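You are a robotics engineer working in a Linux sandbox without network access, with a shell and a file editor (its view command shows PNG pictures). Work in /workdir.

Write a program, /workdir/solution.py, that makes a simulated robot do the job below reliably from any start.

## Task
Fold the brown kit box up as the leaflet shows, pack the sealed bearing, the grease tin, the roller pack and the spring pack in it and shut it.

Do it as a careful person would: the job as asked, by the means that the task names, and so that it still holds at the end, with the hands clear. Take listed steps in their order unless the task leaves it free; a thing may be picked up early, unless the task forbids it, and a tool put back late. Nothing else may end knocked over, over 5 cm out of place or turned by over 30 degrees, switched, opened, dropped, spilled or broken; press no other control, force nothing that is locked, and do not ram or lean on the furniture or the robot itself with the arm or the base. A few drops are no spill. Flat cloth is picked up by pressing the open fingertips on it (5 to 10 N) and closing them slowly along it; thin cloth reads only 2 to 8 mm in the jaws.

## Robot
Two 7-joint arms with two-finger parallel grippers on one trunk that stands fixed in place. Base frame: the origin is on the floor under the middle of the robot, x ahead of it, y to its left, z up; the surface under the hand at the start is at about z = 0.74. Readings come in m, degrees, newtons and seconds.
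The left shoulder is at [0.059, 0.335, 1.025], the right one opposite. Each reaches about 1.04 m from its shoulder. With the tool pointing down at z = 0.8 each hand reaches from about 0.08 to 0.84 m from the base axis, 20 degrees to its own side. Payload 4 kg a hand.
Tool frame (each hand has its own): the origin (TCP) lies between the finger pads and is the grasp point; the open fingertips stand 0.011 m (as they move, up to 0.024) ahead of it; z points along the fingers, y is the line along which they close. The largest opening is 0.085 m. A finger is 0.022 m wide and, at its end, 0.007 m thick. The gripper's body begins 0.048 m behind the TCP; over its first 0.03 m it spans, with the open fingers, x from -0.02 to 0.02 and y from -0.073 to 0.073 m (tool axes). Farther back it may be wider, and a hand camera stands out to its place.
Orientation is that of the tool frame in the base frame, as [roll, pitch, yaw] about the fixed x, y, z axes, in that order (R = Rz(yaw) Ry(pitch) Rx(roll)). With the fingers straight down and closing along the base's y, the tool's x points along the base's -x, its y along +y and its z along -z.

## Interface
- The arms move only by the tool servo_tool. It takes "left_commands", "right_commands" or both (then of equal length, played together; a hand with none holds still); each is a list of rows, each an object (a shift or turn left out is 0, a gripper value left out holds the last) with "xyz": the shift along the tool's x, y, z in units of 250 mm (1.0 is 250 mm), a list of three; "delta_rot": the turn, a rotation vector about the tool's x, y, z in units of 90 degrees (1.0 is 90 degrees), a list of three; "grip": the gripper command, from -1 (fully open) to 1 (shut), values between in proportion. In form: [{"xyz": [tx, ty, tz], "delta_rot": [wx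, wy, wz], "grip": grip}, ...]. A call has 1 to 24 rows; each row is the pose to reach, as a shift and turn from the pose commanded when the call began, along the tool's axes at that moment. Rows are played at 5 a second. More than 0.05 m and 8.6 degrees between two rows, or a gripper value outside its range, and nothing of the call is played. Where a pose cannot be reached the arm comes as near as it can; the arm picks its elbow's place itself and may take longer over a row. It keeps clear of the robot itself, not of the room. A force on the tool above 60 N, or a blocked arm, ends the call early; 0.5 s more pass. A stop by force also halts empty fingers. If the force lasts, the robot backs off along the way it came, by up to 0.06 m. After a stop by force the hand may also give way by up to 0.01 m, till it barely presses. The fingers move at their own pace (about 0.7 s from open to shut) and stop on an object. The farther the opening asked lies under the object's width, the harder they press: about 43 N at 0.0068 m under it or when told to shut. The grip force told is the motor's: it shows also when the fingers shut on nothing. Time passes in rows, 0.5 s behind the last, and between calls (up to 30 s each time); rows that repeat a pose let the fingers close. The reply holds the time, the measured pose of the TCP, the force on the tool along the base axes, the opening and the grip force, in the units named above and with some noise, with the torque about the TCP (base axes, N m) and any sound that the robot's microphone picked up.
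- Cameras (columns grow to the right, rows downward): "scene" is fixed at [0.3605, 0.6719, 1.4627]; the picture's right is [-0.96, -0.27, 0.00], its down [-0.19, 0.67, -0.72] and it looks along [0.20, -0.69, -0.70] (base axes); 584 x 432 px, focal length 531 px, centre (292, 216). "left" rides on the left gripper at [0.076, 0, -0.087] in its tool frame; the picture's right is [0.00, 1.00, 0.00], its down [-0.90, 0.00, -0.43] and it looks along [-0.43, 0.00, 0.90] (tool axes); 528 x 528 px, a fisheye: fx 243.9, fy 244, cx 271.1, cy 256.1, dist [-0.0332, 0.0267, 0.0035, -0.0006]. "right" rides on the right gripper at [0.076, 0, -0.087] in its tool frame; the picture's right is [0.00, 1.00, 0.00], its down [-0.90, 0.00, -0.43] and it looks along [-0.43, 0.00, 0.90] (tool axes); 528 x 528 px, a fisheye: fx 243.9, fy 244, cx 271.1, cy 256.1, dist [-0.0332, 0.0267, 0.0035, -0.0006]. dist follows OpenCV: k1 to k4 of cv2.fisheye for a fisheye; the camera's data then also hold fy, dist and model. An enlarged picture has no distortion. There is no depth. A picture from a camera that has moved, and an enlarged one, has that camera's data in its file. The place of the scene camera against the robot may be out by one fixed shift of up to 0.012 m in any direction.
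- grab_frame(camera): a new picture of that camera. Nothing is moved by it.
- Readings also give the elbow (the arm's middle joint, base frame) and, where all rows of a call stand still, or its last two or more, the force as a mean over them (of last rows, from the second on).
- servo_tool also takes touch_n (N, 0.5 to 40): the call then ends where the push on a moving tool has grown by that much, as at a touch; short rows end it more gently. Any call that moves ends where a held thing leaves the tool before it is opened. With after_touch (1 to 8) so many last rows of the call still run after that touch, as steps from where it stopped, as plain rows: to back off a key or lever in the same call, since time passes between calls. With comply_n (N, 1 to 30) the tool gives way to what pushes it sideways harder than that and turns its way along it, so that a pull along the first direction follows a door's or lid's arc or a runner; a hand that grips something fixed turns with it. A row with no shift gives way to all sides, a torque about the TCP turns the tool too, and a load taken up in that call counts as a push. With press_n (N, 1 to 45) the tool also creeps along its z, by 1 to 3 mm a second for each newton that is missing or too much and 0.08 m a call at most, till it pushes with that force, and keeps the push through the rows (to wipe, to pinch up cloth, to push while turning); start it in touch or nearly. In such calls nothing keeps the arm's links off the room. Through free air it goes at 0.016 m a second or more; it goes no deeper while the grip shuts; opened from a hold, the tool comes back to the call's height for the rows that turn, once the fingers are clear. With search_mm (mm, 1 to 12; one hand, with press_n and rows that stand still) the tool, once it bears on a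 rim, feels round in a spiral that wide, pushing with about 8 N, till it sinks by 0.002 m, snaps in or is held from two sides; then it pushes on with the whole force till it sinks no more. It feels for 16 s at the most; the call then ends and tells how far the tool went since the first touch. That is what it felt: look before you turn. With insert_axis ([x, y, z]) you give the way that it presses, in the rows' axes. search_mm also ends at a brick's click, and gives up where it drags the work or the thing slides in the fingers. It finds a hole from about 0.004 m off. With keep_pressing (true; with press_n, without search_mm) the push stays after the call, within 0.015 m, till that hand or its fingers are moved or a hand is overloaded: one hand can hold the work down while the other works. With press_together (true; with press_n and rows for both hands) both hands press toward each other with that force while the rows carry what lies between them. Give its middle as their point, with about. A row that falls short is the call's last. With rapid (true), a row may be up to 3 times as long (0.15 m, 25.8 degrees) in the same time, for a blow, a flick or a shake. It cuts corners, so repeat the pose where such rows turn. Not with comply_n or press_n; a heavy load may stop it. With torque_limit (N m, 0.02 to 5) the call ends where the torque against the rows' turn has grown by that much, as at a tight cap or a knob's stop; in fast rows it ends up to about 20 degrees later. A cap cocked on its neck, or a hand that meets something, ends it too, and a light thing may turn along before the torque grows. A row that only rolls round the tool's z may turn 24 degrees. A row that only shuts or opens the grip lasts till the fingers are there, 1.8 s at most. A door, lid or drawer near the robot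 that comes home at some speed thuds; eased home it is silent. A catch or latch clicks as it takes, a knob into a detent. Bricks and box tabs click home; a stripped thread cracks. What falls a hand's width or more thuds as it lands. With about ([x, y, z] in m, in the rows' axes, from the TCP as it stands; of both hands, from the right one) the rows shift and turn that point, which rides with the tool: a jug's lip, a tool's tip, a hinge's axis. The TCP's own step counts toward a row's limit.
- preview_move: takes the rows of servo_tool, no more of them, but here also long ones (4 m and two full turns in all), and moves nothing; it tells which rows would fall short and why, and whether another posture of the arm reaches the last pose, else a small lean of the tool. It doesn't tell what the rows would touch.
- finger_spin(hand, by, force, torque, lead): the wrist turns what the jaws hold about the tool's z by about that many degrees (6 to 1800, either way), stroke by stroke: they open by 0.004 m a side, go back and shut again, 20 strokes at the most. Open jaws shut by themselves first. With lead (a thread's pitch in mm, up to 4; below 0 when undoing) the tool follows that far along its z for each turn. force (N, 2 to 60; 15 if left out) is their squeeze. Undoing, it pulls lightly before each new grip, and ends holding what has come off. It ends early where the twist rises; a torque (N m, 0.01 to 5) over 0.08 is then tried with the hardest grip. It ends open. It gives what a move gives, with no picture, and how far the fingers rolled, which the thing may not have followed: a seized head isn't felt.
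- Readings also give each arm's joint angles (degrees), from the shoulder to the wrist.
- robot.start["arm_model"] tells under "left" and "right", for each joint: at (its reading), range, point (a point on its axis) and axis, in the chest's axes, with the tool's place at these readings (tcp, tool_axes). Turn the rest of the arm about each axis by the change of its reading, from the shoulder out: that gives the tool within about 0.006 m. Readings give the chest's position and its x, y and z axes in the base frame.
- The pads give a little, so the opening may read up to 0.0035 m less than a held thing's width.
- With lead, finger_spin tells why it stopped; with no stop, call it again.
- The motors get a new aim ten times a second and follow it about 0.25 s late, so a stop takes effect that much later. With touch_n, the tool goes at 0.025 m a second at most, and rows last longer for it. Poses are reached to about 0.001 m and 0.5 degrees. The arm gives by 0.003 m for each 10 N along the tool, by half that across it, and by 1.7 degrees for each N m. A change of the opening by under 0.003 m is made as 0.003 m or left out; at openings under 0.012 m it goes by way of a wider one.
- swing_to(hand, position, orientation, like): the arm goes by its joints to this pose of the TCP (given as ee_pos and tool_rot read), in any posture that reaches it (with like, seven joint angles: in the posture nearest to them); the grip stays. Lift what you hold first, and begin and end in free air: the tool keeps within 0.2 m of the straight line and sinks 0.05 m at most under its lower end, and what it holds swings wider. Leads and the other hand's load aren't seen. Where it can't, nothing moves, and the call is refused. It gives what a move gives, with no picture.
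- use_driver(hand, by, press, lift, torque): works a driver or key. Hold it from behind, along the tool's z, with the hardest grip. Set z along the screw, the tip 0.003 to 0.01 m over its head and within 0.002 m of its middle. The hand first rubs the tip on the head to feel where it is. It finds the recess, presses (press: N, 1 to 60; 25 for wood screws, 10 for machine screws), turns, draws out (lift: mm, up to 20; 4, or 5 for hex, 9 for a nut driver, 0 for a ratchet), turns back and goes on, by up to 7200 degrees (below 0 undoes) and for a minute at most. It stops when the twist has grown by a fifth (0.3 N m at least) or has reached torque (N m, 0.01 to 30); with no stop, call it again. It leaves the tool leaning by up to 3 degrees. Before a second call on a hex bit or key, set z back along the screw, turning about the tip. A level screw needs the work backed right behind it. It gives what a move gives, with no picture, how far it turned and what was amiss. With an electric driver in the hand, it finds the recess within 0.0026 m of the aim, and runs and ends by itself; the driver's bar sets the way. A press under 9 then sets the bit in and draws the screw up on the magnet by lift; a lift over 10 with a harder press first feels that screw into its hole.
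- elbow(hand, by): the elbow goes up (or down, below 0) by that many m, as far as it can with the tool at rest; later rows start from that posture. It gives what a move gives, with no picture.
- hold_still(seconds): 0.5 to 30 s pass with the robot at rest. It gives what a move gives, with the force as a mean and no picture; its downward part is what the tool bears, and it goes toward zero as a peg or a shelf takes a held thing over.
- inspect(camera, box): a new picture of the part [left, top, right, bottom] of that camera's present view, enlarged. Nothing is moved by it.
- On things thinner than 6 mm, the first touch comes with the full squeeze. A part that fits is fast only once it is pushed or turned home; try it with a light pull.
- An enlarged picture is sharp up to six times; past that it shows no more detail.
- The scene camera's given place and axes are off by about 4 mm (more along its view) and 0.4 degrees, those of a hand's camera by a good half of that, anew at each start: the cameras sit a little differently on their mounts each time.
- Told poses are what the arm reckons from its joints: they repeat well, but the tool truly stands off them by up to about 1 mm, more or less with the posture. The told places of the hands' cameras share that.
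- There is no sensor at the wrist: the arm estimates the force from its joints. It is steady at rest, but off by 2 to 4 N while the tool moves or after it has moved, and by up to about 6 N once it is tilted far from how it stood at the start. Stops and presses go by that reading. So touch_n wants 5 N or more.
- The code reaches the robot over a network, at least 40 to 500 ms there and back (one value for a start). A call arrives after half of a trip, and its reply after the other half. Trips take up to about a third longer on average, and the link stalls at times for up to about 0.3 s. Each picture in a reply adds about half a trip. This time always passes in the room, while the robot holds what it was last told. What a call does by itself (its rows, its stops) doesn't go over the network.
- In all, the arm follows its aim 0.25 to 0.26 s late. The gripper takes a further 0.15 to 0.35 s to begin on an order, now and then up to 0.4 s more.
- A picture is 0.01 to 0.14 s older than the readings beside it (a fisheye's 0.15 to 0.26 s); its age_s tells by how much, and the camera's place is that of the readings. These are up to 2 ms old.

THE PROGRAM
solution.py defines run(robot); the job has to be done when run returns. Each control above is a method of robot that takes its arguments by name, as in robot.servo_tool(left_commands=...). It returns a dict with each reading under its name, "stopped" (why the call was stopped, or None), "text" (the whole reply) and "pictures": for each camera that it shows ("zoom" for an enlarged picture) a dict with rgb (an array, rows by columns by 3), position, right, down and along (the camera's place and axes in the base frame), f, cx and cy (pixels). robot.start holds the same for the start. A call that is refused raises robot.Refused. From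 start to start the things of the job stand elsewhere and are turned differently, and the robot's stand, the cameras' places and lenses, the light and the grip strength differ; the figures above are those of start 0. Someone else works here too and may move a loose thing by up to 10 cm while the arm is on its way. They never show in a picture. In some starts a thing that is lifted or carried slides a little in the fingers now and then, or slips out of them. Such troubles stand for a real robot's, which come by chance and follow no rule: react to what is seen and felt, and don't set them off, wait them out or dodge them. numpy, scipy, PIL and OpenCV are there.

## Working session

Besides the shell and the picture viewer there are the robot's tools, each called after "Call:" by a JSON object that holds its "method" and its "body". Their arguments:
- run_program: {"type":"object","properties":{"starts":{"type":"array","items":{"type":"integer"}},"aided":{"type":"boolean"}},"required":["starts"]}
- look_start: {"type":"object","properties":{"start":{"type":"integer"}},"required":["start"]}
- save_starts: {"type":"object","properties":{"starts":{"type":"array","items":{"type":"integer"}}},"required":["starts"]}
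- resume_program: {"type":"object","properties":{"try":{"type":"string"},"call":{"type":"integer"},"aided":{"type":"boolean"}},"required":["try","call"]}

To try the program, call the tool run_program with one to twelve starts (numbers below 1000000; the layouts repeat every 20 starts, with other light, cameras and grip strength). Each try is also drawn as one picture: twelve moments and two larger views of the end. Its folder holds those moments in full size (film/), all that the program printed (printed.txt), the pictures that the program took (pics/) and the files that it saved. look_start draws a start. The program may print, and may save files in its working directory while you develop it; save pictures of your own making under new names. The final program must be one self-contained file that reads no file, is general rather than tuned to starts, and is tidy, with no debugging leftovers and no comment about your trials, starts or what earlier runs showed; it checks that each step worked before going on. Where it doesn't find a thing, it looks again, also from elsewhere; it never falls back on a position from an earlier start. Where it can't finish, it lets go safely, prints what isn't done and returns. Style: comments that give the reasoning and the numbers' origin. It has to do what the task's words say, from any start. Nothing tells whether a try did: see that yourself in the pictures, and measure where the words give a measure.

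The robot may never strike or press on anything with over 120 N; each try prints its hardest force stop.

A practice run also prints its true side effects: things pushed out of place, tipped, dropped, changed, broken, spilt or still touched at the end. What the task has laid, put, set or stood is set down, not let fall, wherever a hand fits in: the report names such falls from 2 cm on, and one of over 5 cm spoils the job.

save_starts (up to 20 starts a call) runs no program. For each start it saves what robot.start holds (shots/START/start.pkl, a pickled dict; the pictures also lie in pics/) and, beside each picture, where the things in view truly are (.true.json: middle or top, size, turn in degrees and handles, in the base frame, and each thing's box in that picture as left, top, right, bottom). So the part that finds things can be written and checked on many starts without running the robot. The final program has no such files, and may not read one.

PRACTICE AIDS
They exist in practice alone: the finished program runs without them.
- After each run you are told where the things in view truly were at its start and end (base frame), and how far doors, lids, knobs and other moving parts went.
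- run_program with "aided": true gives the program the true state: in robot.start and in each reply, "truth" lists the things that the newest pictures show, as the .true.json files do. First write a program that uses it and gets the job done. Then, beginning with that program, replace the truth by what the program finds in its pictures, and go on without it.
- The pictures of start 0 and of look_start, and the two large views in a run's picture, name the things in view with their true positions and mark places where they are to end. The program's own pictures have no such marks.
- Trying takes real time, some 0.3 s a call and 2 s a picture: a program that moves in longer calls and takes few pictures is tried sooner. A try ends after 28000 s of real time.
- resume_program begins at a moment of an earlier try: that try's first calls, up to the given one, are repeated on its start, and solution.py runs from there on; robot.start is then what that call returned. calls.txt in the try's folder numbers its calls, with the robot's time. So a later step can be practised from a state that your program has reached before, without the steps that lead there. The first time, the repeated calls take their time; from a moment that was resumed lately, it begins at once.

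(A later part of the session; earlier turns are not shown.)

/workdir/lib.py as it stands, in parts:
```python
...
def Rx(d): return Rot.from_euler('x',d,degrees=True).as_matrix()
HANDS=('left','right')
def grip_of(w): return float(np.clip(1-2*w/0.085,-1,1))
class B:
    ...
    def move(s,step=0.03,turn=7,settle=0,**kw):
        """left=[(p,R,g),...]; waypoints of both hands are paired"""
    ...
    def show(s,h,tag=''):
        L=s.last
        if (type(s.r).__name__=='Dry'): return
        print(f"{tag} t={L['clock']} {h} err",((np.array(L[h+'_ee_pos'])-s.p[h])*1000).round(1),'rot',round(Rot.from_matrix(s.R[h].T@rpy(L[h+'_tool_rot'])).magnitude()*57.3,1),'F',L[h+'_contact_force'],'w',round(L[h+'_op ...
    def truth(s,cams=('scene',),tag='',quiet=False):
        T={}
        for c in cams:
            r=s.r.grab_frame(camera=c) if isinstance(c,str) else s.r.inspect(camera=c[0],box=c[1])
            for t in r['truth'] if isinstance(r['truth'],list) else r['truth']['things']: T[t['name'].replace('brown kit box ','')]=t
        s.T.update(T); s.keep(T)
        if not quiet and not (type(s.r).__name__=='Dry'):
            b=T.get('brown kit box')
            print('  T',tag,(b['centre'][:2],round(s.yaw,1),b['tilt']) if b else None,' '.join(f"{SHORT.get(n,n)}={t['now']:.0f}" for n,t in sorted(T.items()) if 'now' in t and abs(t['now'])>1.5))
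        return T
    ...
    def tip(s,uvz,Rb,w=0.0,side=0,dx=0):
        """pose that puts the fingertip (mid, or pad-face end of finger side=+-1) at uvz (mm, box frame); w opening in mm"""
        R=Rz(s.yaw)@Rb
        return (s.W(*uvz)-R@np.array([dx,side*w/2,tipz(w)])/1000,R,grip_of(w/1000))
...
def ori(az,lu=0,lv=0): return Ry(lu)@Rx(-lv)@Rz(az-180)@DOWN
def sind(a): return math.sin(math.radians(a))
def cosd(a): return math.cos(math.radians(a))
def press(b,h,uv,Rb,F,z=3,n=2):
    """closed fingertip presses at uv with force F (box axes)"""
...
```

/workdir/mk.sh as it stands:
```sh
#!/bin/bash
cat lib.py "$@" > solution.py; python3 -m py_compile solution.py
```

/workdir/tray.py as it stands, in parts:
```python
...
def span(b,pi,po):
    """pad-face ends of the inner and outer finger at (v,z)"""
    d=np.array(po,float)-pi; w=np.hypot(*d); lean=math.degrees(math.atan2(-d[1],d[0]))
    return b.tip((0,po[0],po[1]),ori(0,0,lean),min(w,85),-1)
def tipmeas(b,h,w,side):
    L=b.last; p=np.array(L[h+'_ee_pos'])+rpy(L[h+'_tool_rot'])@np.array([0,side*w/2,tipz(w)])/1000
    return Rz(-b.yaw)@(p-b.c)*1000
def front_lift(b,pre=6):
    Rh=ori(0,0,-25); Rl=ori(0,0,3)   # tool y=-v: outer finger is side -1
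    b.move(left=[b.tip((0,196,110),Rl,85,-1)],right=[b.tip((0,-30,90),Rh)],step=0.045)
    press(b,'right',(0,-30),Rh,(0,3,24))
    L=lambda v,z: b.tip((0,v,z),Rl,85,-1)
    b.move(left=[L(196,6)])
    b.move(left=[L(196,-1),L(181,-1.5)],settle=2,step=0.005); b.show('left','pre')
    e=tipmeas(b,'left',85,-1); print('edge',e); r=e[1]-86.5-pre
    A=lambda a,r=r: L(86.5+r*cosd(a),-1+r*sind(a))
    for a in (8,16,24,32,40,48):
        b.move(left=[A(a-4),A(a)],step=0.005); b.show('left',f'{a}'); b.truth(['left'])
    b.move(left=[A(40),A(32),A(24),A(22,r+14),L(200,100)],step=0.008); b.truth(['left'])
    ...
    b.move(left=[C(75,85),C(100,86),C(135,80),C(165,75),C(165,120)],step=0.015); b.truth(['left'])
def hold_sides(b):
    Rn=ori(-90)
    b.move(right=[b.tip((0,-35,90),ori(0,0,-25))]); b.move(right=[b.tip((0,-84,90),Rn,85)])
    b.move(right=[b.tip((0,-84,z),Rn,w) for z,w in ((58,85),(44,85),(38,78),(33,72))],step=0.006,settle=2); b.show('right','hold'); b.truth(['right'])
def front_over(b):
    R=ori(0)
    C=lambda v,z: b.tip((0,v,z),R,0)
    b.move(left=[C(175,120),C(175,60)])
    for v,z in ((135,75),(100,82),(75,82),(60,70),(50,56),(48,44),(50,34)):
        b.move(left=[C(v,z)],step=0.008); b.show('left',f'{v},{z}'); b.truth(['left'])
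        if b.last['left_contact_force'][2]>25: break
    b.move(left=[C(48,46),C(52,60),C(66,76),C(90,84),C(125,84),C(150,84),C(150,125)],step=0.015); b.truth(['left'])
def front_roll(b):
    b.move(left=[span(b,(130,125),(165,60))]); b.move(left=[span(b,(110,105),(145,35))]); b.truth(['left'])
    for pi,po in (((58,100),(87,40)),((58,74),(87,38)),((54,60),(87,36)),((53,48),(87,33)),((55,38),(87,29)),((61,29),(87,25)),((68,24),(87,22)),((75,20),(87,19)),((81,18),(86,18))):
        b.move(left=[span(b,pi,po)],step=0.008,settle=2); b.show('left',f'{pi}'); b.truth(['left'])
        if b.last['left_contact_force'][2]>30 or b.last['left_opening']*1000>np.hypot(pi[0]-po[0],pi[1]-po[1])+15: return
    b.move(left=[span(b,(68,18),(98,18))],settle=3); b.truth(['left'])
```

Call:
{"method": "resume_program", "body": {"try": "018_start10", "call": 85, "aided": true}}

```text
start 10: the program ran to its end; ended at 253 s after 84 calls; force stops 0; side effects: kit box right back ear is still touched; kit box left back ear is still touched; picture: runs/022_start10/film.png
truly, at the start (base frame, m): brown kit box middle [0.488, 0.03, 0.741], turned -170.0 degrees; sealed bearing middle [0.623, 0.344, 0.749], turned -6.0 degrees; brown kit box inside top [0.489, 0.029, 0.743], turned -170.0 degrees; grease tin middle [0.513, 0.323, 0.75], turned -162.0 degrees; roller pack middle [0.538, -0.351, 0.751], turned 155.0 degrees; spring pack middle [0.738, -0.27, 0.751], turned -7.0 degrees; brown kit box inner wall middle [0.459, 0.194, 0.741], turned to 0.0 degrees (shut 90.0, open 0.0); brown kit box wall top middle [0.464, 0.167, 0.741], turned to -0.0 degrees (shut 90.0, open 0.0); brown kit box front wall middle [0.469, 0.14, 0.741], turned to -0.0 degrees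 (shut 90.0, open 0.0); brown kit box left front ear middle [0.573, 0.16, 0.741], turned to -0.0 degrees (shut 90.0, open 0.0); brown kit box right front ear middle [0.364, 0.122, 0.741], turned to -0.0 degrees (shut 90.0, open 0.0); brown kit box right back ear middle [0.404, -0.097, 0.741], turned to 0.0 degrees (shut 90.0, open 0.0); brown kit box right lid wing middle [0.433, -0.204, 0.741], turned to 0.0 degrees (shut 90.0, open 0.0); brown kit box back wall middle [0.508, -0.079, 0.741], turned to -0.0 degrees (shut 90.0, open 0.0); brown kit box lid middle [0.527, -0.183, 0.741], turned to 0.0 degrees (shut 90.0, open 0.0); brown kit box left side middle [0.593, 0.049, 0.741], turned to 0.0 degrees (shut 90.0, open 0.0)
truly, at the end (base frame, m): brown kit box middle [0.489, 0.029, 0.741], turned -170.0 degrees; sealed bearing middle [0.623, 0.344, 0.749], turned -6.0 degrees; brown kit box inside top [0.49, 0.028, 0.743], turned -170.0 degrees; grease tin middle [0.513, 0.323, 0.75], turned -162.0 degrees; roller pack middle [0.538, -0.351, 0.751], turned 155.0 degrees; spring pack middle [0.738, -0.27, 0.751], turned -7.0 degrees; brown kit box front wall middle [0.469, 0.139, 0.742], turned to 0.2 degrees (shut 90.0, open 0.0); brown kit box right front ear middle [0.424, 0.101, 0.765], turned to 91.8 degrees (shut 90.0, open 0.0); brown kit box left front ear middle [0.525, 0.119, 0.765], turned to 91.7 degrees (shut 90.0, open 0.0); brown kit box back wall middle [0.509, -0.08, 0.741], turned to 0.1 degrees (shut 90.0, open 0.0); brown kit box left back ear middle [0.556, -0.039, 0.765], turned to 99.5 degrees (shut 90.0, open 0.0); brown kit box right back ear middle [0.452, -0.062, 0.765], turned to 91.2 degrees (shut 90.0, open 0.0); brown kit box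 wall top middle [0.465, 0.166, 0.742], turned to 3.1 degrees (shut 90.0, open 0.0); brown kit box inner wall middle [0.46, 0.193, 0.743], turned to -1.5 degrees (shut 90.0, open 0.0); brown kit box right side middle [0.41, 0.015, 0.766], turned to 92.0 degrees (shut 90.0, open 0.0); brown kit box left side middle [0.569, 0.044, 0.766], turned to 92.0 degrees (shut 90.0, open 0.0)
truly, parts that move: brown kit box inner wall turns from 90 (shut) to 0 (open) degrees: 0 at the start, -1.6 to 13.9 on the way, -1.5 at the end; brown kit box wall top turns from 90 (shut) to 0 (open) degrees: -0 at the start, -0 to 17.2 on the way, 3.1 at the end; brown kit box front wall turns from 90 (shut) to 0 (open) degrees: -0 at the start, -0 to 14.9 on the way, 0.2 at the end; brown kit box left front ear turns from 90 (shut) to 0 (open) degrees: -0 at the start, -24.4 to 170.9 on the way, 91.7 at the end; brown kit box right front ear turns from 90 (shut) to 0 (open) degrees: -0 at the start, -38.2 to 170.4 on the way, 91.8 at the end; brown kit box right back ear turns from 90 (shut) to 0 (open) degrees: 0 at the start, -38.2 to 169.4 on the way, 91.2 at the end; brown kit box right lid wing turns from 90 (shut) to 0 (open) degrees: 0 at the start, 0 to 0 on the way, 0 at the end; brown kit box back wall turns from 90 (shut) to 0 (open) degrees: -0 at the start, -0 to 0.2 on the way, 0.1 at the end
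  T  ([0.489, 0.029], 10.2, 0) Lb=99 Lf=92 Ls=92 Rb=91 Rf=92 Rs=92 T=3
75,82 t=221.8 left err [ 0.2  0.1 -0. ] rot 0.2 F [0.9, 0.1, -0.9] w 0.0
  T  ([0.489, 0.029], 10.2, 0) Lb=99 Lf=92 Ls=92 Rb=91 Rf=92 Rs=92 T=3
60,70 t=223.3 left err [-0.5 -0.4 -0.6] rot 0.2 F [1.0, -0.2, -0.3] w 0.0
  T  ([0.489, 0.029], 10.2, 0) Lb=99 Lf=92 Ls=92 Rb=91 Rf=92 Rs=92 T=3
  GAP 5 ['run:223', 'front_over:212']
50,56 t=224.8 left err [-0.  -0.1 -0.6] rot 0.2 F [1.4, -0.7, 0.8] w 0.0
  T  ([0.489, 0.029], 10.2, 0) Lb=99 Lf=92 Ls=92 Rb=91 Rf=92 Rs=92 T=3
  GAP 5 ['run:223', 'front_over:212']
48,44 t=226.0 left err [ 0.1 -0.2  0.1] rot 0.2 F [1.7, 0.9, -0.9] w 0.0
  T  ([0.489, 0.029], 10.2, 0) Lb=99 Lf=92 Ls=92 Rb=91 Rf=92 Rs=92 T=3
  GAP 7 ['run:223', 'front_over:212']
50,34 t=227.2 left err [-0.3 -0.2 -0.2] rot 0.2 F [2.2, 1.5, 0.5] w 0.0
  T  ([0.489, 0.029], 10.2, 0) Lb=99 Lf=92 Ls=92 Rb=91 Rf=92 Rs=92 T=3
  GAP 4 ['run:223', 'front_over:214']
  T  ([0.489, 0.029], 10.2, 0) Lb=99 Lf=92 Ls=92 Rb=91 Rf=92 Rs=92 T=3
  T  ([0.489, 0.029], 10.2, 0) Lb=99 Lf=92 Ls=92 Rb=91 Rf=92 Rs=92 T=3
(58, 100) t=237.7 left err [-0.  -0.1 -0.2] rot 0.2 F [0.3, -1.2, -3.4] w 66.0
  T  ([0.489, 0.029], 10.2, 0) Lb=99 Lf=92 Ls=92 Rb=91 Rf=92 Rs=92 T=3
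(58, 74) t=239.4 left err [ 0.2 -0.  -0.5] rot 0.5 F [-0.3, 0.3, -1.5] w 46.9
  T  ([0.489, 0.029], 10.2, 0) Lb=100 Lf=92 Ls=92 Rb=91 Rf=92 Rs=92 T=3
(54, 60) t=241.8 left err [-0.2 -0.5  0.2] rot 0.3 F [1.6, -0.5, -1.1] w 40.0
  T  ([0.489, 0.029], 10.2, 0) Lb=100 Lf=92 Ls=92 Rb=91 Rf=92 Rs=92 T=3
(53, 48) t=243.4 left err [-0.2 -0.1 -0.3] rot 0.3 F [1.3, 2.0, -2.1] w 36.7
  T  ([0.489, 0.029], 10.2, 0) Lb=99 Lf=92 Ls=92 Rb=91 Rf=92 Rs=92 T=3
(55, 38) t=245.1 left err [-0.1  0.1 -0.2] rot 0.2 F [2.0, 0.8, -0.8] w 32.8
  T  ([0.489, 0.029], 10.2, 0) Lb=99 Lf=92 Ls=92 Rb=91 Rf=92 Rs=92 T=3
(61, 29) t=246.5 left err [ 0.1 -0.4 -0.2] rot 0.1 F [0.7, -0.1, -2.6] w 26.0
  T  ([0.489, 0.029], 10.2, 0) Lb=100 Lf=92 Ls=92 Rb=91 Rf=92 Rs=92 T=3
(68, 24) t=248.0 left err [ 0.4  0.1 -0.3] rot 0.4 F [0.1, -0.4, -1.8] w 18.7
  T  ([0.489, 0.029], 10.2, 0) Lb=100 Lf=92 Ls=92 Rb=91 Rf=92 Rs=92 T=3
(75, 20) t=249.4 left err [ 0.  -0.4 -0.2] rot 0.2 F [-0.2, 0.2, 0.2] w 12.1
  T  ([0.489, 0.029], 10.2, 0) Lb=100 Lf=92 Ls=92 Rb=91 Rf=92 Rs=92 T=3
(81, 18) t=250.9 left err [-0.4 -0.4 -0.8] rot 0.6 F [0.6, 0.1, -0.6] w 5.5
  T  ([0.489, 0.029], 10.2, 0) Lb=100 Lf=92 Ls=92 Rb=91 Rf=92 Rs=92 T=3
  T  ([0.489, 0.029], 10.2, 0) Lb=100 Lf=92 Ls=92 Rb=91 Rf=92 Rs=92 T=3
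```

```bash
cd /workdir && head -36 runs/022_start10/printed.txt | cut -c1-130; ls runs/022_start10/pics/*png | xargs -n1 basename | head -14| tr '\n' ' '
```

```text
  T  ([0.489, 0.03], 10.2, 0) Lb=99 Lf=92 Rb=91 Rf=92 Rs=79
press t=171.5 right err [ 2.4  4.5 12.6] rot 1.1 F [0.9, 3.5, 21.8] w 0.0
pre t=175.2 left err [-1.   7.7  0.8] rot 0.8 F [-0.2, 14.5, 5.4] w 85.6
edge [  0.255  188.8941  -0.1234]
8 t=176.6 left err [-0.7  5.5 -1.9] rot 0.3 F [-0.9, 11.0, -1.1] w 85.6
  T  ([0.489, 0.03], 10.2, 0) F=2 I=4 Lb=99 Lf=92 Ls=76 Rb=91 Rf=92 Rs=79 T=4
16 t=178.3 left err [-0.8  4.9 -0.9] rot 0.3 F [-1.1, 9.0, 0.3] w 85.6
  T  ([0.489, 0.03], 10.2, 0) F=6 I=8 Lb=99 Lf=92 Ls=76 Rb=91 Rf=92 Rs=79 T=9
24 t=179.9 left err [-0.6  4.  -0.8] rot 0.3 F [2.4, 8.0, 2.4] w 85.6
  T  ([0.489, 0.029], 10.2, 0) F=10 I=12 Lb=99 Lf=92 Ls=76 Rb=91 Rf=92 Rs=79 T=12
32 t=181.6 left err [-0.5  3.7 -0.5] rot 0.4 F [0.8, 8.6, 1.5] w 85.1
  T  ([0.489, 0.029], 10.2, 0) F=15 I=14 Lb=99 Lf=92 Ls=76 Rb=91 Rf=92 Rs=79 T=17
40 t=183.2 left err [-0.  -0.4 -0.3] rot 0.2 F [0.6, 1.2, 0.0] w 84.7
  T  ([0.489, 0.029], 10.2, 0) I=-2 Lb=99 Lf=92 Ls=76 Rb=91 Rf=92 Rs=79 T=3
48 t=184.9 left err [-0.7 -0.1 -0.2] rot 0.2 F [0.1, 1.5, -0.2] w 84.7
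  T  ([0.489, 0.029], 10.2, 0) I=-2 Lb=99 Lf=92 Ls=76 Rb=91 Rf=92 Rs=79 T=3
  T  ([0.489, 0.029], 10.2, 0) I=-2 Lb=99 Lf=92 Ls=76 Rb=91 Rf=92 Rs=79 T=3
188,18 t=193.4 left err [-0.2 -0.   0.1] rot 0.1 F [0.7, 0.1, -0.6] w 0.0
  T  ([0.489, 0.029], 10.2, 0) I=-2 Lb=99 Lf=92 Ls=76 Rb=91 Rf=92 Rs=79 T=3
178,42 t=195.0 left err [ 0.2  0.  -0. ] rot 0.1 F [3.0, 0.1, -0.4] w 0.0
  T  ([0.489, 0.029], 10.2, 0) I=-2 Lb=99 Lf=92 Ls=76 Rb=91 Rf=92 Rs=79 T=3
160,62 t=196.7 left err [-0.5  0.  -0.2] rot 0.1 F [1.1, 1.7, 0.3] w 0.0
  T  ([0.489, 0.029], 10.2, 0) I=-2 Lb=99 Lf=92 Ls=76 Rb=91 Rf=92 Rs=79 T=3
130,80 t=198.5 left err [-0.2 -0.  -0.4] rot 0.1 F [1.8, -0.8, -0.5] w 0.0
  T  ([0.489, 0.029], 10.2, 0) I=-2 Lb=99 Lf=92 Ls=76 Rb=91 Rf=92 Rs=79 T=3
95,86 t=200.4 left err [-0.1  0.  -0.6] rot 0.2 F [0.4, 1.8, -1.1] w 0.0
  T  ([0.489, 0.029], 10.2, 0) I=-2 Lb=99 Lf=92 Ls=76 Rb=91 Rf=92 Rs=79 T=3
75,85 t=201.8 left err [ 0.6 -0.   0.3] rot 0.2 F [1.4, 1.0, -0.3] w 0.0
  T  ([0.489, 0.029], 10.2, 0) I=-2 Lb=99 Lf=92 Ls=76 Rb=91 Rf=92 Rs=79 T=3
62,73 t=203.3 left err [ 0.1 -0.3  0.1] rot 0.2 F [1.6, 2.0, 0.5] w 0.0
  T  ([0.489, 0.029], 10.2, 0) I=-2 Lb=99 Lf=92 Ls=76 Rb=91 Rf=92 Rs=79 T=3
  T  ([0.489, 0.029], 10.2, 0) Lb=99 Lf=92 Ls=76 Rb=91 Rf=92 Rs=79 T=3
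hold t=215.1 right err [0.7 0.7 4.7] rot 0.4 F [0.3, 0.4, 10.1] w 75.2
  T  ([0.489, 0.029], 10.2, 0) Lb=99 Lf=92 Ls=92 Rb=91 Rf=92 Rs=92 T=3
135,75 t=218.3 left err [ 0.4  0.  -0.4] rot 0.2 F [0.7, -0.2, 0.0] w 0.0
  T  ([0.489, 0.029], 10.2, 0) Lb=99 Lf=92 Ls=92 Rb=91 Rf=92 Rs=92 T=3
109_left.png 120_left.png 122_left.png 124_left.png 126_left.png 128_left.png 130_left.png 133_left.png 137_left.png 139_left.png 141_left.png 143_left.png 146_left.png 148_left.png xargs: basename: terminated by signal 13
```

```bash
cd /workdir
python3 - <<'E'
s=open('tray.py').read()
i=s.index('def front_lift'); j=s.index('def hold_sides'); k=s.index('def front_over')
s=s[:i]+'''def front_lift(b):
    Rh=ori(0,0,-25); Rl=ori(0,0,3)   # tool y=-v: outer finger is side -1
    b.move(left=[b.tip((0,196,110),Rl,85,-1)],right=[b.tip((0,-30,90),Rh)],step=0.045)
    press(b,'right',(0,-30),Rh,(0,3,24))
    L=lambda v,z: b.tip((0,v,z),Rl,85,-1)
    b.move(left=[L(196,6)])
    b.move(left=[L(196,-1),L(180,-1.5)],settle=2,step=0.005); b.show('left','pre')
    e=tipmeas(b,'left',85,-1); print('edge',e); d=e[1]-188.5
    b.move(left=[L(v+d,z) for v,z in ((180,8),(178,16),(174,24),(168,34))],step=0.005); b.show('left','top'); b.truth(['left'])
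    b.move(left=[L(v+d,z) for v,z in ((174,26),(180,18),(184,14),(192,14),(200,14))],step=0.004); b.truth(['left'])
def front_up(b):
    O=lambda v,z,l: b.tip((0,v,z),ori(0,0,l),34,-1)
    b.move(left=[O(200,14,30)],settle=1); b.move(left=[O(198,3.5,30),O(181,3.5,30)],step=0.008); b.show('left','scoop'); b.truth(['left'])
    for a,l in ((10,30),(20,28),(35,25),(50,20),(70,15),(88,10)):
        b.move(left=[O(86.5+89*cosd(a),1.5+89*sind(a),l)],step=0.01); b.show('left',f'{a}'); b.truth(['left'])
    for v,z in ((72,87),(60,78),(54,70)):
        b.move(left=[O(v,z,5)],step=0.008); b.show('left',f'{v},{z}'); b.truth(['left'])
    b.move(left=[O(62,80,5),O(80,88,5),O(110,86,5),O(140,78,5),O(155,74,5),O(155,125,5)],step=0.012); b.truth(['left'])
'''+s[j:k]+'''def front_roll(b):
    b.move(left=[span(b,(130,130),(165,60))]); b.move(left=[span(b,(115,110),(145,32))]); b.truth(['left'])
    for pi,po in (((63,106),(87,36)),((62,80),(87,34)),((56,68),(87,33)),((52,56),(87,32)),((52,45),(87,30)),((55,36),(87,27)),((61,28),(87,24)),((68,23),(87,21)),((75,20),(87,19)),((81,18),(86,18))):
        b.move(left=[span(b,pi,po)],step=0.008,settle=2); b.show('left',f'{pi}'); b.truth(['left'])
        if b.last['left_contact_force'][2]>30 or b.last['left_opening']*1000>np.hypot(pi[0]-po[0],pi[1]-po[1])+15: return
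    b.move(left=[span(b,(68,18),(98,18))],settle=3); b.truth(['left'])
'''
open('tray.py','w').write(s)
E
cat > e1.py <<'E'
def run(robot):
    b=B(robot); b.truth(['left'])
    front_lift(b); front_up(b); hold_sides(b); front_roll(b)
E
sed -i "s/ for n,t in sorted(T.items()) if 'now' in t and abs(t\['now'\])>1.5))/ for n,t in sorted(T.items()) if 'now' in t and abs(t['now'])>1.5 and (ONLY is None or SHORT.get(n,n) in ONLY)))/; s/^HANDS=('left','right')/HANDS=('left','right'); ONLY=None/" lib.py
sed -i '1i ONLY=("F","T","I","Lf","Rf","Ls","Rs")' e1.py
./mk.sh tray.py e1.py
```

```text
(no output)
```

Call:
{"method": "resume_program", "body": {"try": "018_start10", "call": 85, "aided": true}}

```text
start 10: the program ran to its end; ended at 228 s after 56 calls; force stops 0; side effects: kit box front is still touched; kit box roll is still touched; kit box inner is still touched; kit box right back ear is still touched; kit box left back ear is still touched; picture: runs/023_start10/film.png
truly, at the start (base frame, m): brown kit box middle [0.488, 0.03, 0.741], turned -170.0 degrees; sealed bearing middle [0.623, 0.344, 0.749], turned -6.0 degrees; brown kit box inside top [0.489, 0.029, 0.743], turned -170.0 degrees; grease tin middle [0.513, 0.323, 0.75], turned -162.0 degrees; roller pack middle [0.538, -0.351, 0.751], turned 155.0 degrees; spring pack middle [0.738, -0.27, 0.751], turned -7.0 degrees; brown kit box inner wall middle [0.459, 0.194, 0.741], turned to 0.0 degrees (shut 90.0, open 0.0); brown kit box wall top middle [0.464, 0.167, 0.741], turned to -0.0 degrees (shut 90.0, open 0.0); brown kit box front wall middle [0.469, 0.14, 0.741], turned to -0.0 degrees (shut 90.0, open 0.0); brown kit box left front ear middle [0.573, 0.16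, 0.741], turned to -0.0 degrees (shut 90.0, open 0.0); brown kit box right front ear middle [0.364, 0.122, 0.741], turned to -0.0 degrees (shut 90.0, open 0.0); brown kit box right back ear middle [0.404, -0.097, 0.741], turned to 0.0 degrees (shut 90.0, open 0.0); brown kit box right lid wing middle [0.433, -0.204, 0.741], turned to 0.0 degrees (shut 90.0, open 0.0); brown kit box back wall middle [0.508, -0.079, 0.741], turned to -0.0 degrees (shut 90.0, open 0.0); brown kit box lid middle [0.527, -0.183, 0.741], turned to 0.0 degrees (shut 90.0, open 0.0); brown kit box left side middle [0.593, 0.049, 0.741], turned to 0.0 degrees (shut 90.0, open 0.0)
truly, at the end (base frame, m): brown kit box middle [0.492, 0.007, 0.741], turned -170.0 degrees; sealed bearing middle [0.623, 0.344, 0.749], turned -6.0 degrees; brown kit box inside top [0.493, 0.005, 0.743], turned -170.0 degrees; grease tin middle [0.513, 0.323, 0.75], turned -162.0 degrees; roller pack middle [0.541, -0.359, 0.751], turned 162.0 degrees; spring pack middle [0.738, -0.27, 0.751], turned -7.0 degrees; brown kit box inner wall middle [0.479, 0.083, 0.793], turned to 103.6 degrees (shut 90.0, open 0.0); brown kit box wall top middle [0.475, 0.107, 0.792], turned to 8.7 degrees (shut 90.0, open 0.0); brown kit box front wall middle [0.476, 0.099, 0.765], turned to 72.6 degrees (shut 90.0, open 0.0); brown kit box left front ear middle [0.529, 0.097, 0.765], turned to 91.6 degrees (shut 90.0, open 0.0); brown kit box right front ear middle [0.427, 0.078, 0.765], turned to 91.8 degrees (shut 90.0, open 0.0); brown kit box left back ear middle [0.562, -0.049, 0.765], turned to 126.4 degrees (shut 90.0, open 0.0); brown kit box right back ear middle [0.451, -0.074, 0.765], turned to 113.3 degrees (shut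 90.0, open 0.0); brown kit box back wall middle [0.512, -0.103, 0.741], turned to 0.1 degrees (shut 90.0, open 0.0); brown kit box left side middle [0.572, 0.021, 0.766], turned to 91.9 degrees (shut 90.0, open 0.0); brown kit box right side middle [0.413, -0.008, 0.766], turned to 91.9 degrees (shut 90.0, open 0.0)
truly, parts that move: brown kit box inner wall turns from 90 (shut) to 0 (open) degrees: 0 at the start, 0 to 103.6 on the way, 103.6 at the end; brown kit box wall top turns from 90 (shut) to 0 (open) degrees: -0 at the start, -0 to 38.3 on the way, 8.7 at the end; brown kit box front wall turns from 90 (shut) to 0 (open) degrees: -0 at the start, -0 to 93.6 on the way, 72.6 at the end; brown kit box left front ear turns from 90 (shut) to 0 (open) degrees: -0 at the start, -0 to 104.9 on the way, 91.6 at the end; brown kit box right front ear turns from 90 (shut) to 0 (open) degrees: -0 at the start, -0 to 108.7 on the way, 91.8 at the end; brown kit box right back ear turns from 90 (shut) to 0 (open) degrees: 0 at the start, 0 to 113.3 on the way, 113.3 at the end; brown kit box right lid wing turns from 90 (shut) to 0 (open) degrees: 0 at the start, 0 to 0 on the way, 0 at the end; brown kit box back wall turns from 90 (shut) to 0 (open) degrees: -0 at the start, -0 to 0.2 on the way, 0.1 at the end
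  T  ([0.489, 0.029], 10.2, 0) F=6 I=9 Lf=92 Ls=76 Rf=92 Rs=79 T=14
20 t=186.1 left err [-0.2  0.2 -0.3] rot 0.2 F [-0.7, 3.7, -2.0] w 34.1
  T  ([0.489, 0.029], 10.2, 0) F=13 I=11 Lf=92 Ls=76 Rf=92 Rs=79 T=17
35 t=187.5 left err [-0.5  0.4 -0.5] rot 0.1 F [1.2, 2.6, -2.2] w 34.1
  T  ([0.489, 0.029], 10.2, 0) F=24 I=12 Lf=92 Ls=76 Rf=92 Rs=79 T=18
50 t=189.0 left err [-0.3  0.6 -0.6] rot 0.4 F [0.3, 0.9, -2.7] w 34.1
  T  ([0.489, 0.029], 10.2, 0) F=38 I=12 Lf=92 Ls=76 Rf=92 Rs=79 T=18
70 t=190.7 left err [ 0.1 -0.2  0.3] rot 0.3 F [1.0, 1.1, -0.6] w 34.1
  T  ([0.489, 0.029], 10.2, 0) F=59 I=11 Lf=92 Ls=76 Rf=92 Rs=79 T=17
88 t=192.1 left err [-0.5  0.4  0. ] rot 0.3 F [-0.2, 1.8, -1.1] w 34.1
  T  ([0.489, 0.029], 10.2, 0) F=77 I=10 Lf=92 Ls=76 Rf=92 Rs=79 T=16
72,87 t=193.7 left err [0.1 0.2 0.1] rot 0.2 F [2.3, 2.5, -0.6] w 34.1
  T  ([0.489, 0.029], 10.2, 0) F=90 I=10 Lf=92 Ls=76 Rf=92 Rs=79 T=15
60,78 t=194.9 left err [ 0.2 -0.7  1.9] rot 0.2 F [2.3, 2.0, 4.0] w 34.1
  T  ([0.489, 0.029], 10.2, 0) F=93 I=16 Lf=104 Ls=76 Rf=107 Rs=78 T=24
54,70 t=196.2 left err [ 0.1 -1.   2.1] rot 0.2 F [-1.0, 0.6, 5.6] w 34.1
  T  ([0.489, 0.029], 10.2, 0) F=94 I=17 Lf=105 Ls=76 Rf=109 Rs=78 T=38
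  T  ([0.49, 0.029], 10.2, 0) F=50 I=6 Lf=92 Ls=76 Rf=92 Rs=78 T=16
hold t=209.8 right err [2.  0.6 4.2] rot 0.7 F [-0.6, 0.6, 9.2] w 74.4
  T  ([0.49, 0.029], 10.2, 0) F=50 I=6 Ls=92 Rf=92 Rs=92 T=16
  T  ([0.49, 0.029], 10.2, 0) F=50 I=6 Lf=92 Ls=92 Rf=92 Rs=92 T=16
(63, 106) t=216.3 left err [ 0.4  0.8 -0.1] rot 0.3 F [0.8, 2.8, -0.8] w 74.4
  T  ([0.49, 0.029], 10.2, 0) F=90 I=6 Lf=92 Ls=92 Rf=92 Rs=92 T=16
(62, 80) t=218.0 left err [-0.6  4.8  4.4] rot 0.7 F [-2.1, 10.7, 9.8] w 63.6
  T  ([0.49, 0.029], 10.2, 0) F=74 I=18 Lf=92 Ls=92 Rf=92 Rs=92 T=27
(56, 68) t=220.2 left err [-0.8  6.2  3.2] rot 1.5 F [-5.8, 13.5, 10.0] w 58.7
  T  ([0.49, 0.029], 10.2, 0) F=69 I=47 Lf=92 Ls=92 Rf=92 Rs=92 T=22
(52, 56) t=222.7 left err [-0.8  2.1 -1.7] rot 0.8 F [-0.2, 2.7, -1.8] w 49.3
  T  ([0.492, 0.014], 10.2, 0) F=55 I=89 Lf=92 Ls=92 Rf=92 Rs=92 T=13
(52, 45) t=224.6 left err [-0.3  3.2  2.1] rot 0.9 F [-0.2, 7.4, 3.6] w 47.5
  T  ([0.492, 0.007], 10.2, 0) F=65 I=99 Lf=92 Ls=92 Rf=92 Rs=92 T=4
(55, 36) t=226.2 left err [0.9 4.  6.2] rot 0.8 F [-0.9, 9.7, 13.6] w 47.5
  T  ([0.492, 0.007], 10.2, 0) F=73 I=100 Lf=92 Ls=92 Rf=92 Rs=92 T=4
(61, 28) t=227.7 left err [1.1 2.3 7.1] rot 0.4 F [0.0, 7.6, 16.3] w 47.3
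  T  ([0.492, 0.007], 10.2, 0) F=73 I=104 Lf=92 Ls=92 Rf=92 Rs=92 T=9
```

```bash
cd /workdir && head -30 runs/023_start10/printed.txt | cut -c1-130
```

```text
  T  ([0.489, 0.03], 10.2, 0) Lf=92 Rf=92 Rs=79
press t=170.7 right err [ 2.7  4.7 13.6] rot 1.0 F [-1.4, 2.4, 23.7] w 0.0
pre t=174.4 left err [-1.3  8.6  0.4] rot 1.0 F [-1.7, 14.5, 7.0] w 85.6
edge [  0.0405 188.8749  -0.3765]
top t=176.8 left err [-0.9  6.2  0.1] rot 0.8 F [-0.6, 12.5, 3.9] w 85.6
  T  ([0.489, 0.029], 10.2, 0) I=18 Lf=92 Ls=76 Rf=92 Rs=79 T=25
  T  ([0.489, 0.029], 10.2, 0) I=6 Lf=92 Ls=76 Rf=92 Rs=79 T=9
scoop t=183.6 left err [-0.3  0.9 -0.6] rot 0.3 F [-1.4, 3.9, -1.1] w 34.1
  T  ([0.489, 0.029], 10.2, 0) I=6 Lf=92 Ls=76 Rf=92 Rs=79 T=9
10 t=184.8 left err [-0.2  1.3 -0.4] rot 0.2 F [-1.7, 4.3, -1.3] w 34.1
  T  ([0.489, 0.029], 10.2, 0) F=6 I=9 Lf=92 Ls=76 Rf=92 Rs=79 T=14
20 t=186.1 left err [-0.2  0.2 -0.3] rot 0.2 F [-0.7, 3.7, -2.0] w 34.1
  T  ([0.489, 0.029], 10.2, 0) F=13 I=11 Lf=92 Ls=76 Rf=92 Rs=79 T=17
35 t=187.5 left err [-0.5  0.4 -0.5] rot 0.1 F [1.2, 2.6, -2.2] w 34.1
  T  ([0.489, 0.029], 10.2, 0) F=24 I=12 Lf=92 Ls=76 Rf=92 Rs=79 T=18
50 t=189.0 left err [-0.3  0.6 -0.6] rot 0.4 F [0.3, 0.9, -2.7] w 34.1
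  T  ([0.489, 0.029], 10.2, 0) F=38 I=12 Lf=92 Ls=76 Rf=92 Rs=79 T=18
70 t=190.7 left err [ 0.1 -0.2  0.3] rot 0.3 F [1.0, 1.1, -0.6] w 34.1
  T  ([0.489, 0.029], 10.2, 0) F=59 I=11 Lf=92 Ls=76 Rf=92 Rs=79 T=17
88 t=192.1 left err [-0.5  0.4  0. ] rot 0.3 F [-0.2, 1.8, -1.1] w 34.1
  T  ([0.489, 0.029], 10.2, 0) F=77 I=10 Lf=92 Ls=76 Rf=92 Rs=79 T=16
72,87 t=193.7 left err [0.1 0.2 0.1] rot 0.2 F [2.3, 2.5, -0.6] w 34.1
  T  ([0.489, 0.029], 10.2, 0) F=90 I=10 Lf=92 Ls=76 Rf=92 Rs=79 T=15
60,78 t=194.9 left err [ 0.2 -0.7  1.9] rot 0.2 F [2.3, 2.0, 4.0] w 34.1
  T  ([0.489, 0.029], 10.2, 0) F=93 I=16 Lf=104 Ls=76 Rf=107 Rs=78 T=24
54,70 t=196.2 left err [ 0.1 -1.   2.1] rot 0.2 F [-1.0, 0.6, 5.6] w 34.1
  T  ([0.489, 0.029], 10.2, 0) F=94 I=17 Lf=105 Ls=76 Rf=109 Rs=78 T=38
  T  ([0.49, 0.029], 10.2, 0) F=50 I=6 Lf=92 Ls=76 Rf=92 Rs=78 T=16
hold t=209.8 right err [2.  0.6 4.2] rot 0.7 F [-0.6, 0.6, 9.2] w 74.4
  T  ([0.49, 0.029], 10.2, 0) F=50 I=6 Ls=92 Rf=92 Rs=92 T=16
```

```bash
cd /workdir && grep -n " 209\.\| 210\." runs/023_start10/calls.txt
cat >> tray.py <<'E'
def front_over(b):
    R=ori(0,0,10)
    C=lambda v,z: b.tip((0,v,z),R,0)
    b.move(left=[C(165,125)],settle=2); b.move(left=[C(165,62)])
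    for v,z in ((130,76),(100,84),(75,84),(58,72),(50,56),(48,44),(50,34),(55,26)):
        b.move(left=[C(v,z)],step=0.008); b.show('left',f'{v},{z}'); b.truth(['left'])
        if b.last['left_contact_force'][2]>25: break
    b.move(left=[C(48,46),C(52,60),C(66,74),C(90,82),C(120,82),C(135,82),C(135,125)],step=0.012); b.truth(['left'])
E
cat > e1.py <<'E'
ONLY=("F","T","I","Lf","Rf","Ls","Rs")
def run(robot):
    b=B(robot); b.truth(['left'])
    b.move(right=[(b.p['right']-[0,0,0.004],b.R['right'])],settle=2); b.show('right','hold'); b.truth(['right'])
    front_over(b); front_roll(b)
E
./mk.sh tray.py e1.py
```

```text
123:123 209.8 s servo_tool
124:124 210.0 s grab_frame
```

Call:
{"method": "resume_program", "body": {"try": "023_start10", "call": 124, "aided": true}}

```text
start 10: the program ran to its end; ended at 255 s after 48 calls; force stops 0; side effects: kit box inner is still touched; kit box left back ear is still touched; kit box right back ear is still touched; picture: runs/024_start10/film.png
truly, at the start (base frame, m): brown kit box middle [0.488, 0.03, 0.741], turned -170.0 degrees; sealed bearing middle [0.623, 0.344, 0.749], turned -6.0 degrees; brown kit box inside top [0.489, 0.029, 0.743], turned -170.0 degrees; grease tin middle [0.513, 0.323, 0.75], turned -162.0 degrees; roller pack middle [0.538, -0.351, 0.751], turned 155.0 degrees; spring pack middle [0.738, -0.27, 0.751], turned -7.0 degrees; brown kit box inner wall middle [0.459, 0.194, 0.741], turned to 0.0 degrees (shut 90.0, open 0.0); brown kit box wall top middle [0.464, 0.167, 0.741], turned to -0.0 degrees (shut 90.0, open 0.0); brown kit box front wall middle [0.469, 0.14, 0.741], turned to -0.0 degrees (shut 90.0, open 0.0); brown kit box left front ear middle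 [0.573, 0.16, 0.741], turned to -0.0 degrees (shut 90.0, open 0.0); brown kit box right front ear middle [0.364, 0.122, 0.741], turned to -0.0 degrees (shut 90.0, open 0.0); brown kit box right back ear middle [0.404, -0.097, 0.741], turned to 0.0 degrees (shut 90.0, open 0.0); brown kit box right lid wing middle [0.433, -0.204, 0.741], turned to 0.0 degrees (shut 90.0, open 0.0); brown kit box back wall middle [0.508, -0.079, 0.741], turned to -0.0 degrees (shut 90.0, open 0.0); brown kit box lid middle [0.527, -0.183, 0.741], turned to 0.0 degrees (shut 90.0, open 0.0); brown kit box left side middle [0.593, 0.049, 0.741], turned to 0.0 degrees (shut 90.0, open 0.0)
truly, at the end (base frame, m): brown kit box middle [0.49, 0.029, 0.741], turned -170.0 degrees; sealed bearing middle [0.623, 0.344, 0.749], turned -6.0 degrees; brown kit box inside top [0.49, 0.027, 0.743], turned -170.0 degrees; grease tin middle [0.513, 0.323, 0.75], turned -162.0 degrees; roller pack middle [0.538, -0.351, 0.751], turned 155.0 degrees; spring pack middle [0.738, -0.27, 0.751], turned -7.0 degrees; brown kit box wall top middle [0.475, 0.112, 0.791], turned to 88.1 degrees (shut 90.0, open 0.0); brown kit box front wall middle [0.474, 0.115, 0.766], turned to 88.5 degrees (shut 90.0, open 0.0); brown kit box inner wall middle [0.477, 0.1, 0.769], turned to 70.8 degrees (shut 90.0, open 0.0); brown kit box back wall middle [0.509, -0.081, 0.741], turned to 0.1 degrees (shut 90.0, open 0.0); brown kit box left back ear middle [0.556, -0.039, 0.765], turned to 100.0 degrees (shut 90.0, open 0.0); brown kit box right back ear middle [0.452, -0.062, 0.765], turned to 91.5 degrees (shut 90.0, open 0.0); brown kit box left side middle [0.569, 0.043, 0.766], turned to 91.6 degrees (shut 90.0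, open 0.0); brown kit box right side middle [0.41, 0.015, 0.766], turned to 91.6 degrees (shut 90.0, open 0.0); brown kit box lid middle [0.528, -0.185, 0.742], turned to -0.1 degrees (shut 90.0, open 0.0); brown kit box left lid wing middle [0.623, -0.171, 0.742], turned to -0.0 degrees (shut 90.0, open 0.0)
truly, parts that move: brown kit box inner wall turns from 90 (shut) to 0 (open) degrees: 0 at the start, 0 to 72.8 on the way, 70.8 at the end; brown kit box wall top turns from 90 (shut) to 0 (open) degrees: -0 at the start, -0 to 90.6 on the way, 88.1 at the end; brown kit box front wall turns from 90 (shut) to 0 (open) degrees: -0 at the start, -0 to 93.6 on the way, 88.5 at the end; brown kit box left front ear turns from 90 (shut) to 0 (open) degrees: -0 at the start, -0 to 104.9 on the way, 89.6 at the end; brown kit box right front ear turns from 90 (shut) to 0 (open) degrees: -0 at the start, -0 to 108.7 on the way, 89.6 at the end; brown kit box right back ear turns from 90 (shut) to 0 (open) degrees: 0 at the start, 0 to 91.6 on the way, 91.5 at the end; brown kit box right lid wing turns from 90 (shut) to 0 (open) degrees: 0 at the start, 0 to 0 on the way, 0 at the end; brown kit box back wall turns from 90 (shut) to 0 (open) degrees: -0 at the start, -0 to 0.4 on the way, 0.1 at the end
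=92 Rf=92 Rs=92 T=18
75,84 t=219.3 left err [0.3 0.1 0.1] rot 0.2 F [0.6, 3.1, -0.6] w 0.0
  T  ([0.49, 0.029], 10.2, 0) F=90 I=8 Lf=92 Ls=92 Rf=92 Rs=92 T=21
58,72 t=220.8 left err [0.2 1.7 0.3] rot 0.3 F [0.0, 5.1, 2.6] w 0.0
  T  ([0.49, 0.029], 10.2, 0) F=91 I=16 Lf=92 Ls=92 Rf=92 Rs=92 T=42
50,56 t=222.2 left err [0.8 1.3 1.8] rot 0.3 F [1.3, 2.8, 5.1] w 0.0
  T  ([0.49, 0.029], 10.2, 0) F=90 I=17 Lf=92 Ls=92 Rf=92 Rs=92 T=66
48,44 t=223.5 left err [ 1.  -0.3  3.2] rot 0.2 F [0.5, 0.7, 5.0] w 0.0
  T  ([0.49, 0.029], 10.2, 0) F=90 I=35 Lf=92 Ls=92 Rf=92 Rs=92 T=69
50,34 t=224.7 left err [ 1.3 -1.4  3.2] rot 0.2 F [0.5, -1.5, 5.8] w 0.0
  T  ([0.49, 0.029], 10.2, 0) F=90 I=53 Lf=92 Ls=92 Rf=92 Rs=92 T=70
55,26 t=225.9 left err [ 1.7 -2.5  2.8] rot 0.3 F [1.8, -2.8, 4.2] w 0.0
  T  ([0.49, 0.029], 10.2, 0) F=90 I=57 Lf=92 Ls=92 Rf=92 Rs=92 T=84
  T  ([0.49, 0.029], 10.2, 0) F=51 I=27 Lf=92 Ls=92 Rs=92 T=42
  T  ([0.49, 0.029], 10.2, 0) F=51 I=27 Lf=92 Ls=92 Rf=92 Rs=92 T=42
(63, 106) t=238.0 left err [0.4 1.5 0.5] rot 0.4 F [1.6, 0.8, -2.6] w 75.9
  T  ([0.49, 0.029], 10.2, 0) F=87 I=27 Lf=92 Ls=92 Rf=92 Rs=92 T=41
(62, 80) t=239.7 left err [0.7 1.9 0.5] rot 0.4 F [-1.5, 2.7, -2.5] w 53.2
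  T  ([0.49, 0.029], 10.2, 0) F=86 I=27 Lf=92 Ls=92 Rf=92 Rs=92 T=41
(56, 68) t=241.3 left err [0.2 0.9 0.2] rot 0.2 F [1.4, 1.3, -2.2] w 47.5
  T  ([0.49, 0.029], 10.2, 0) F=88 I=27 Lf=92 Ls=92 Rf=92 Rs=92 T=42
(52, 56) t=243.2 left err [-0.1  0.5  0.2] rot 0.2 F [-0.7, 2.9, 0.1] w 41.1
  T  ([0.49, 0.029], 10.2, 0) F=90 I=32 Lf=92 Ls=92 Rf=92 Rs=92 T=56
(52, 45) t=244.8 left err [0.4 0.8 0.9] rot 0.1 F [0.7, 1.1, -0.1] w 38.5
  T  ([0.49, 0.029], 10.2, 0) F=90 I=39 Lf=92 Ls=92 Rf=92 Rs=92 T=66
(55, 36) t=246.5 left err [0.6 1.  2. ] rot 0.1 F [0.0, 0.8, 2.5] w 33.7
  T  ([0.49, 0.029], 10.2, 0) F=89 I=49 Lf=92 Ls=92 Rf=92 Rs=92 T=73
(61, 28) t=247.9 left err [0.7 1.4 2.3] rot 0.1 F [0.8, 2.2, 2.7] w 26.8
  T  ([0.49, 0.029], 10.2, 0) F=89 I=57 Lf=92 Ls=92 Rf=92 Rs=92 T=83
(68, 23) t=249.4 left err [0.8 1.2 2.5] rot 0.4 F [0.1, 1.9, 5.6] w 20.5
  T  ([0.49, 0.029], 10.2, 0) F=88 I=66 Lf=90 Ls=92 Rf=90 Rs=92 T=91
(75, 20) t=250.8 left err [ 1.  -1.2  3.7] rot 0.3 F [0.7, -1.5, 5.9] w 18.0
  T  ([0.49, 0.029], 10.2, 0) F=89 I=71 Lf=90 Ls=92 Rf=90 Rs=92 T=91
(81, 18) t=252.3 left err [ 1.6 -2.9  5.9] rot 1.0 F [-2.6, -3.0, 9.8] w 17.6
  T  ([0.49, 0.029], 10.2, 0) F=89 I=73 Lf=90 Ls=92 Rf=90 Rs=92 T=90
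  T  ([0.49, 0.029], 10.2, 0) F=88 I=71 Lf=90 Ls=92 Rf=90 Rs=92 T=88
```

```bash
cd /workdir && tail -1 runs/024_start10/calls.txt
cat > e1.py <<'E'
ONLY=("F","T","I","Lf","Rf","Ls","Rs")
def run(robot):
    b=B(robot); b.truth(['left'])
    b.move(left=[span(b,(62,18),(98,18)),span(b,(62,9),(98,9))],settle=2); b.truth(['left'])
    for pi,po in (((66,9),(88,9)),((70,10),(88,9)),((74,11),(88,9)),((78,11.5),(88,10)),((82,11),(86,10.5))):
        b.move(left=[span(b,pi,po)],step=0.008,settle=2); b.show('left',f'{pi}'); print(b.last['left_grip_force']); b.truth(['left'])
    b.move(left=[span(b,(82,7),(86,7))],settle=3); b.show('left'); b.truth(['left'])
    b.move(left=[span(b,(68,11),(98,11))],settle=3); b.truth(['left'])
    b.move(left=[span(b,(55,11),(108,11))],settle=3); b.truth(['left'])
    b.move(left=[span(b,(55,110),(108,110))],settle=3); b.truth(['left'])
E
./mk.sh tray.py e1.py
```

```text
172 254.9 s grab_frame
```

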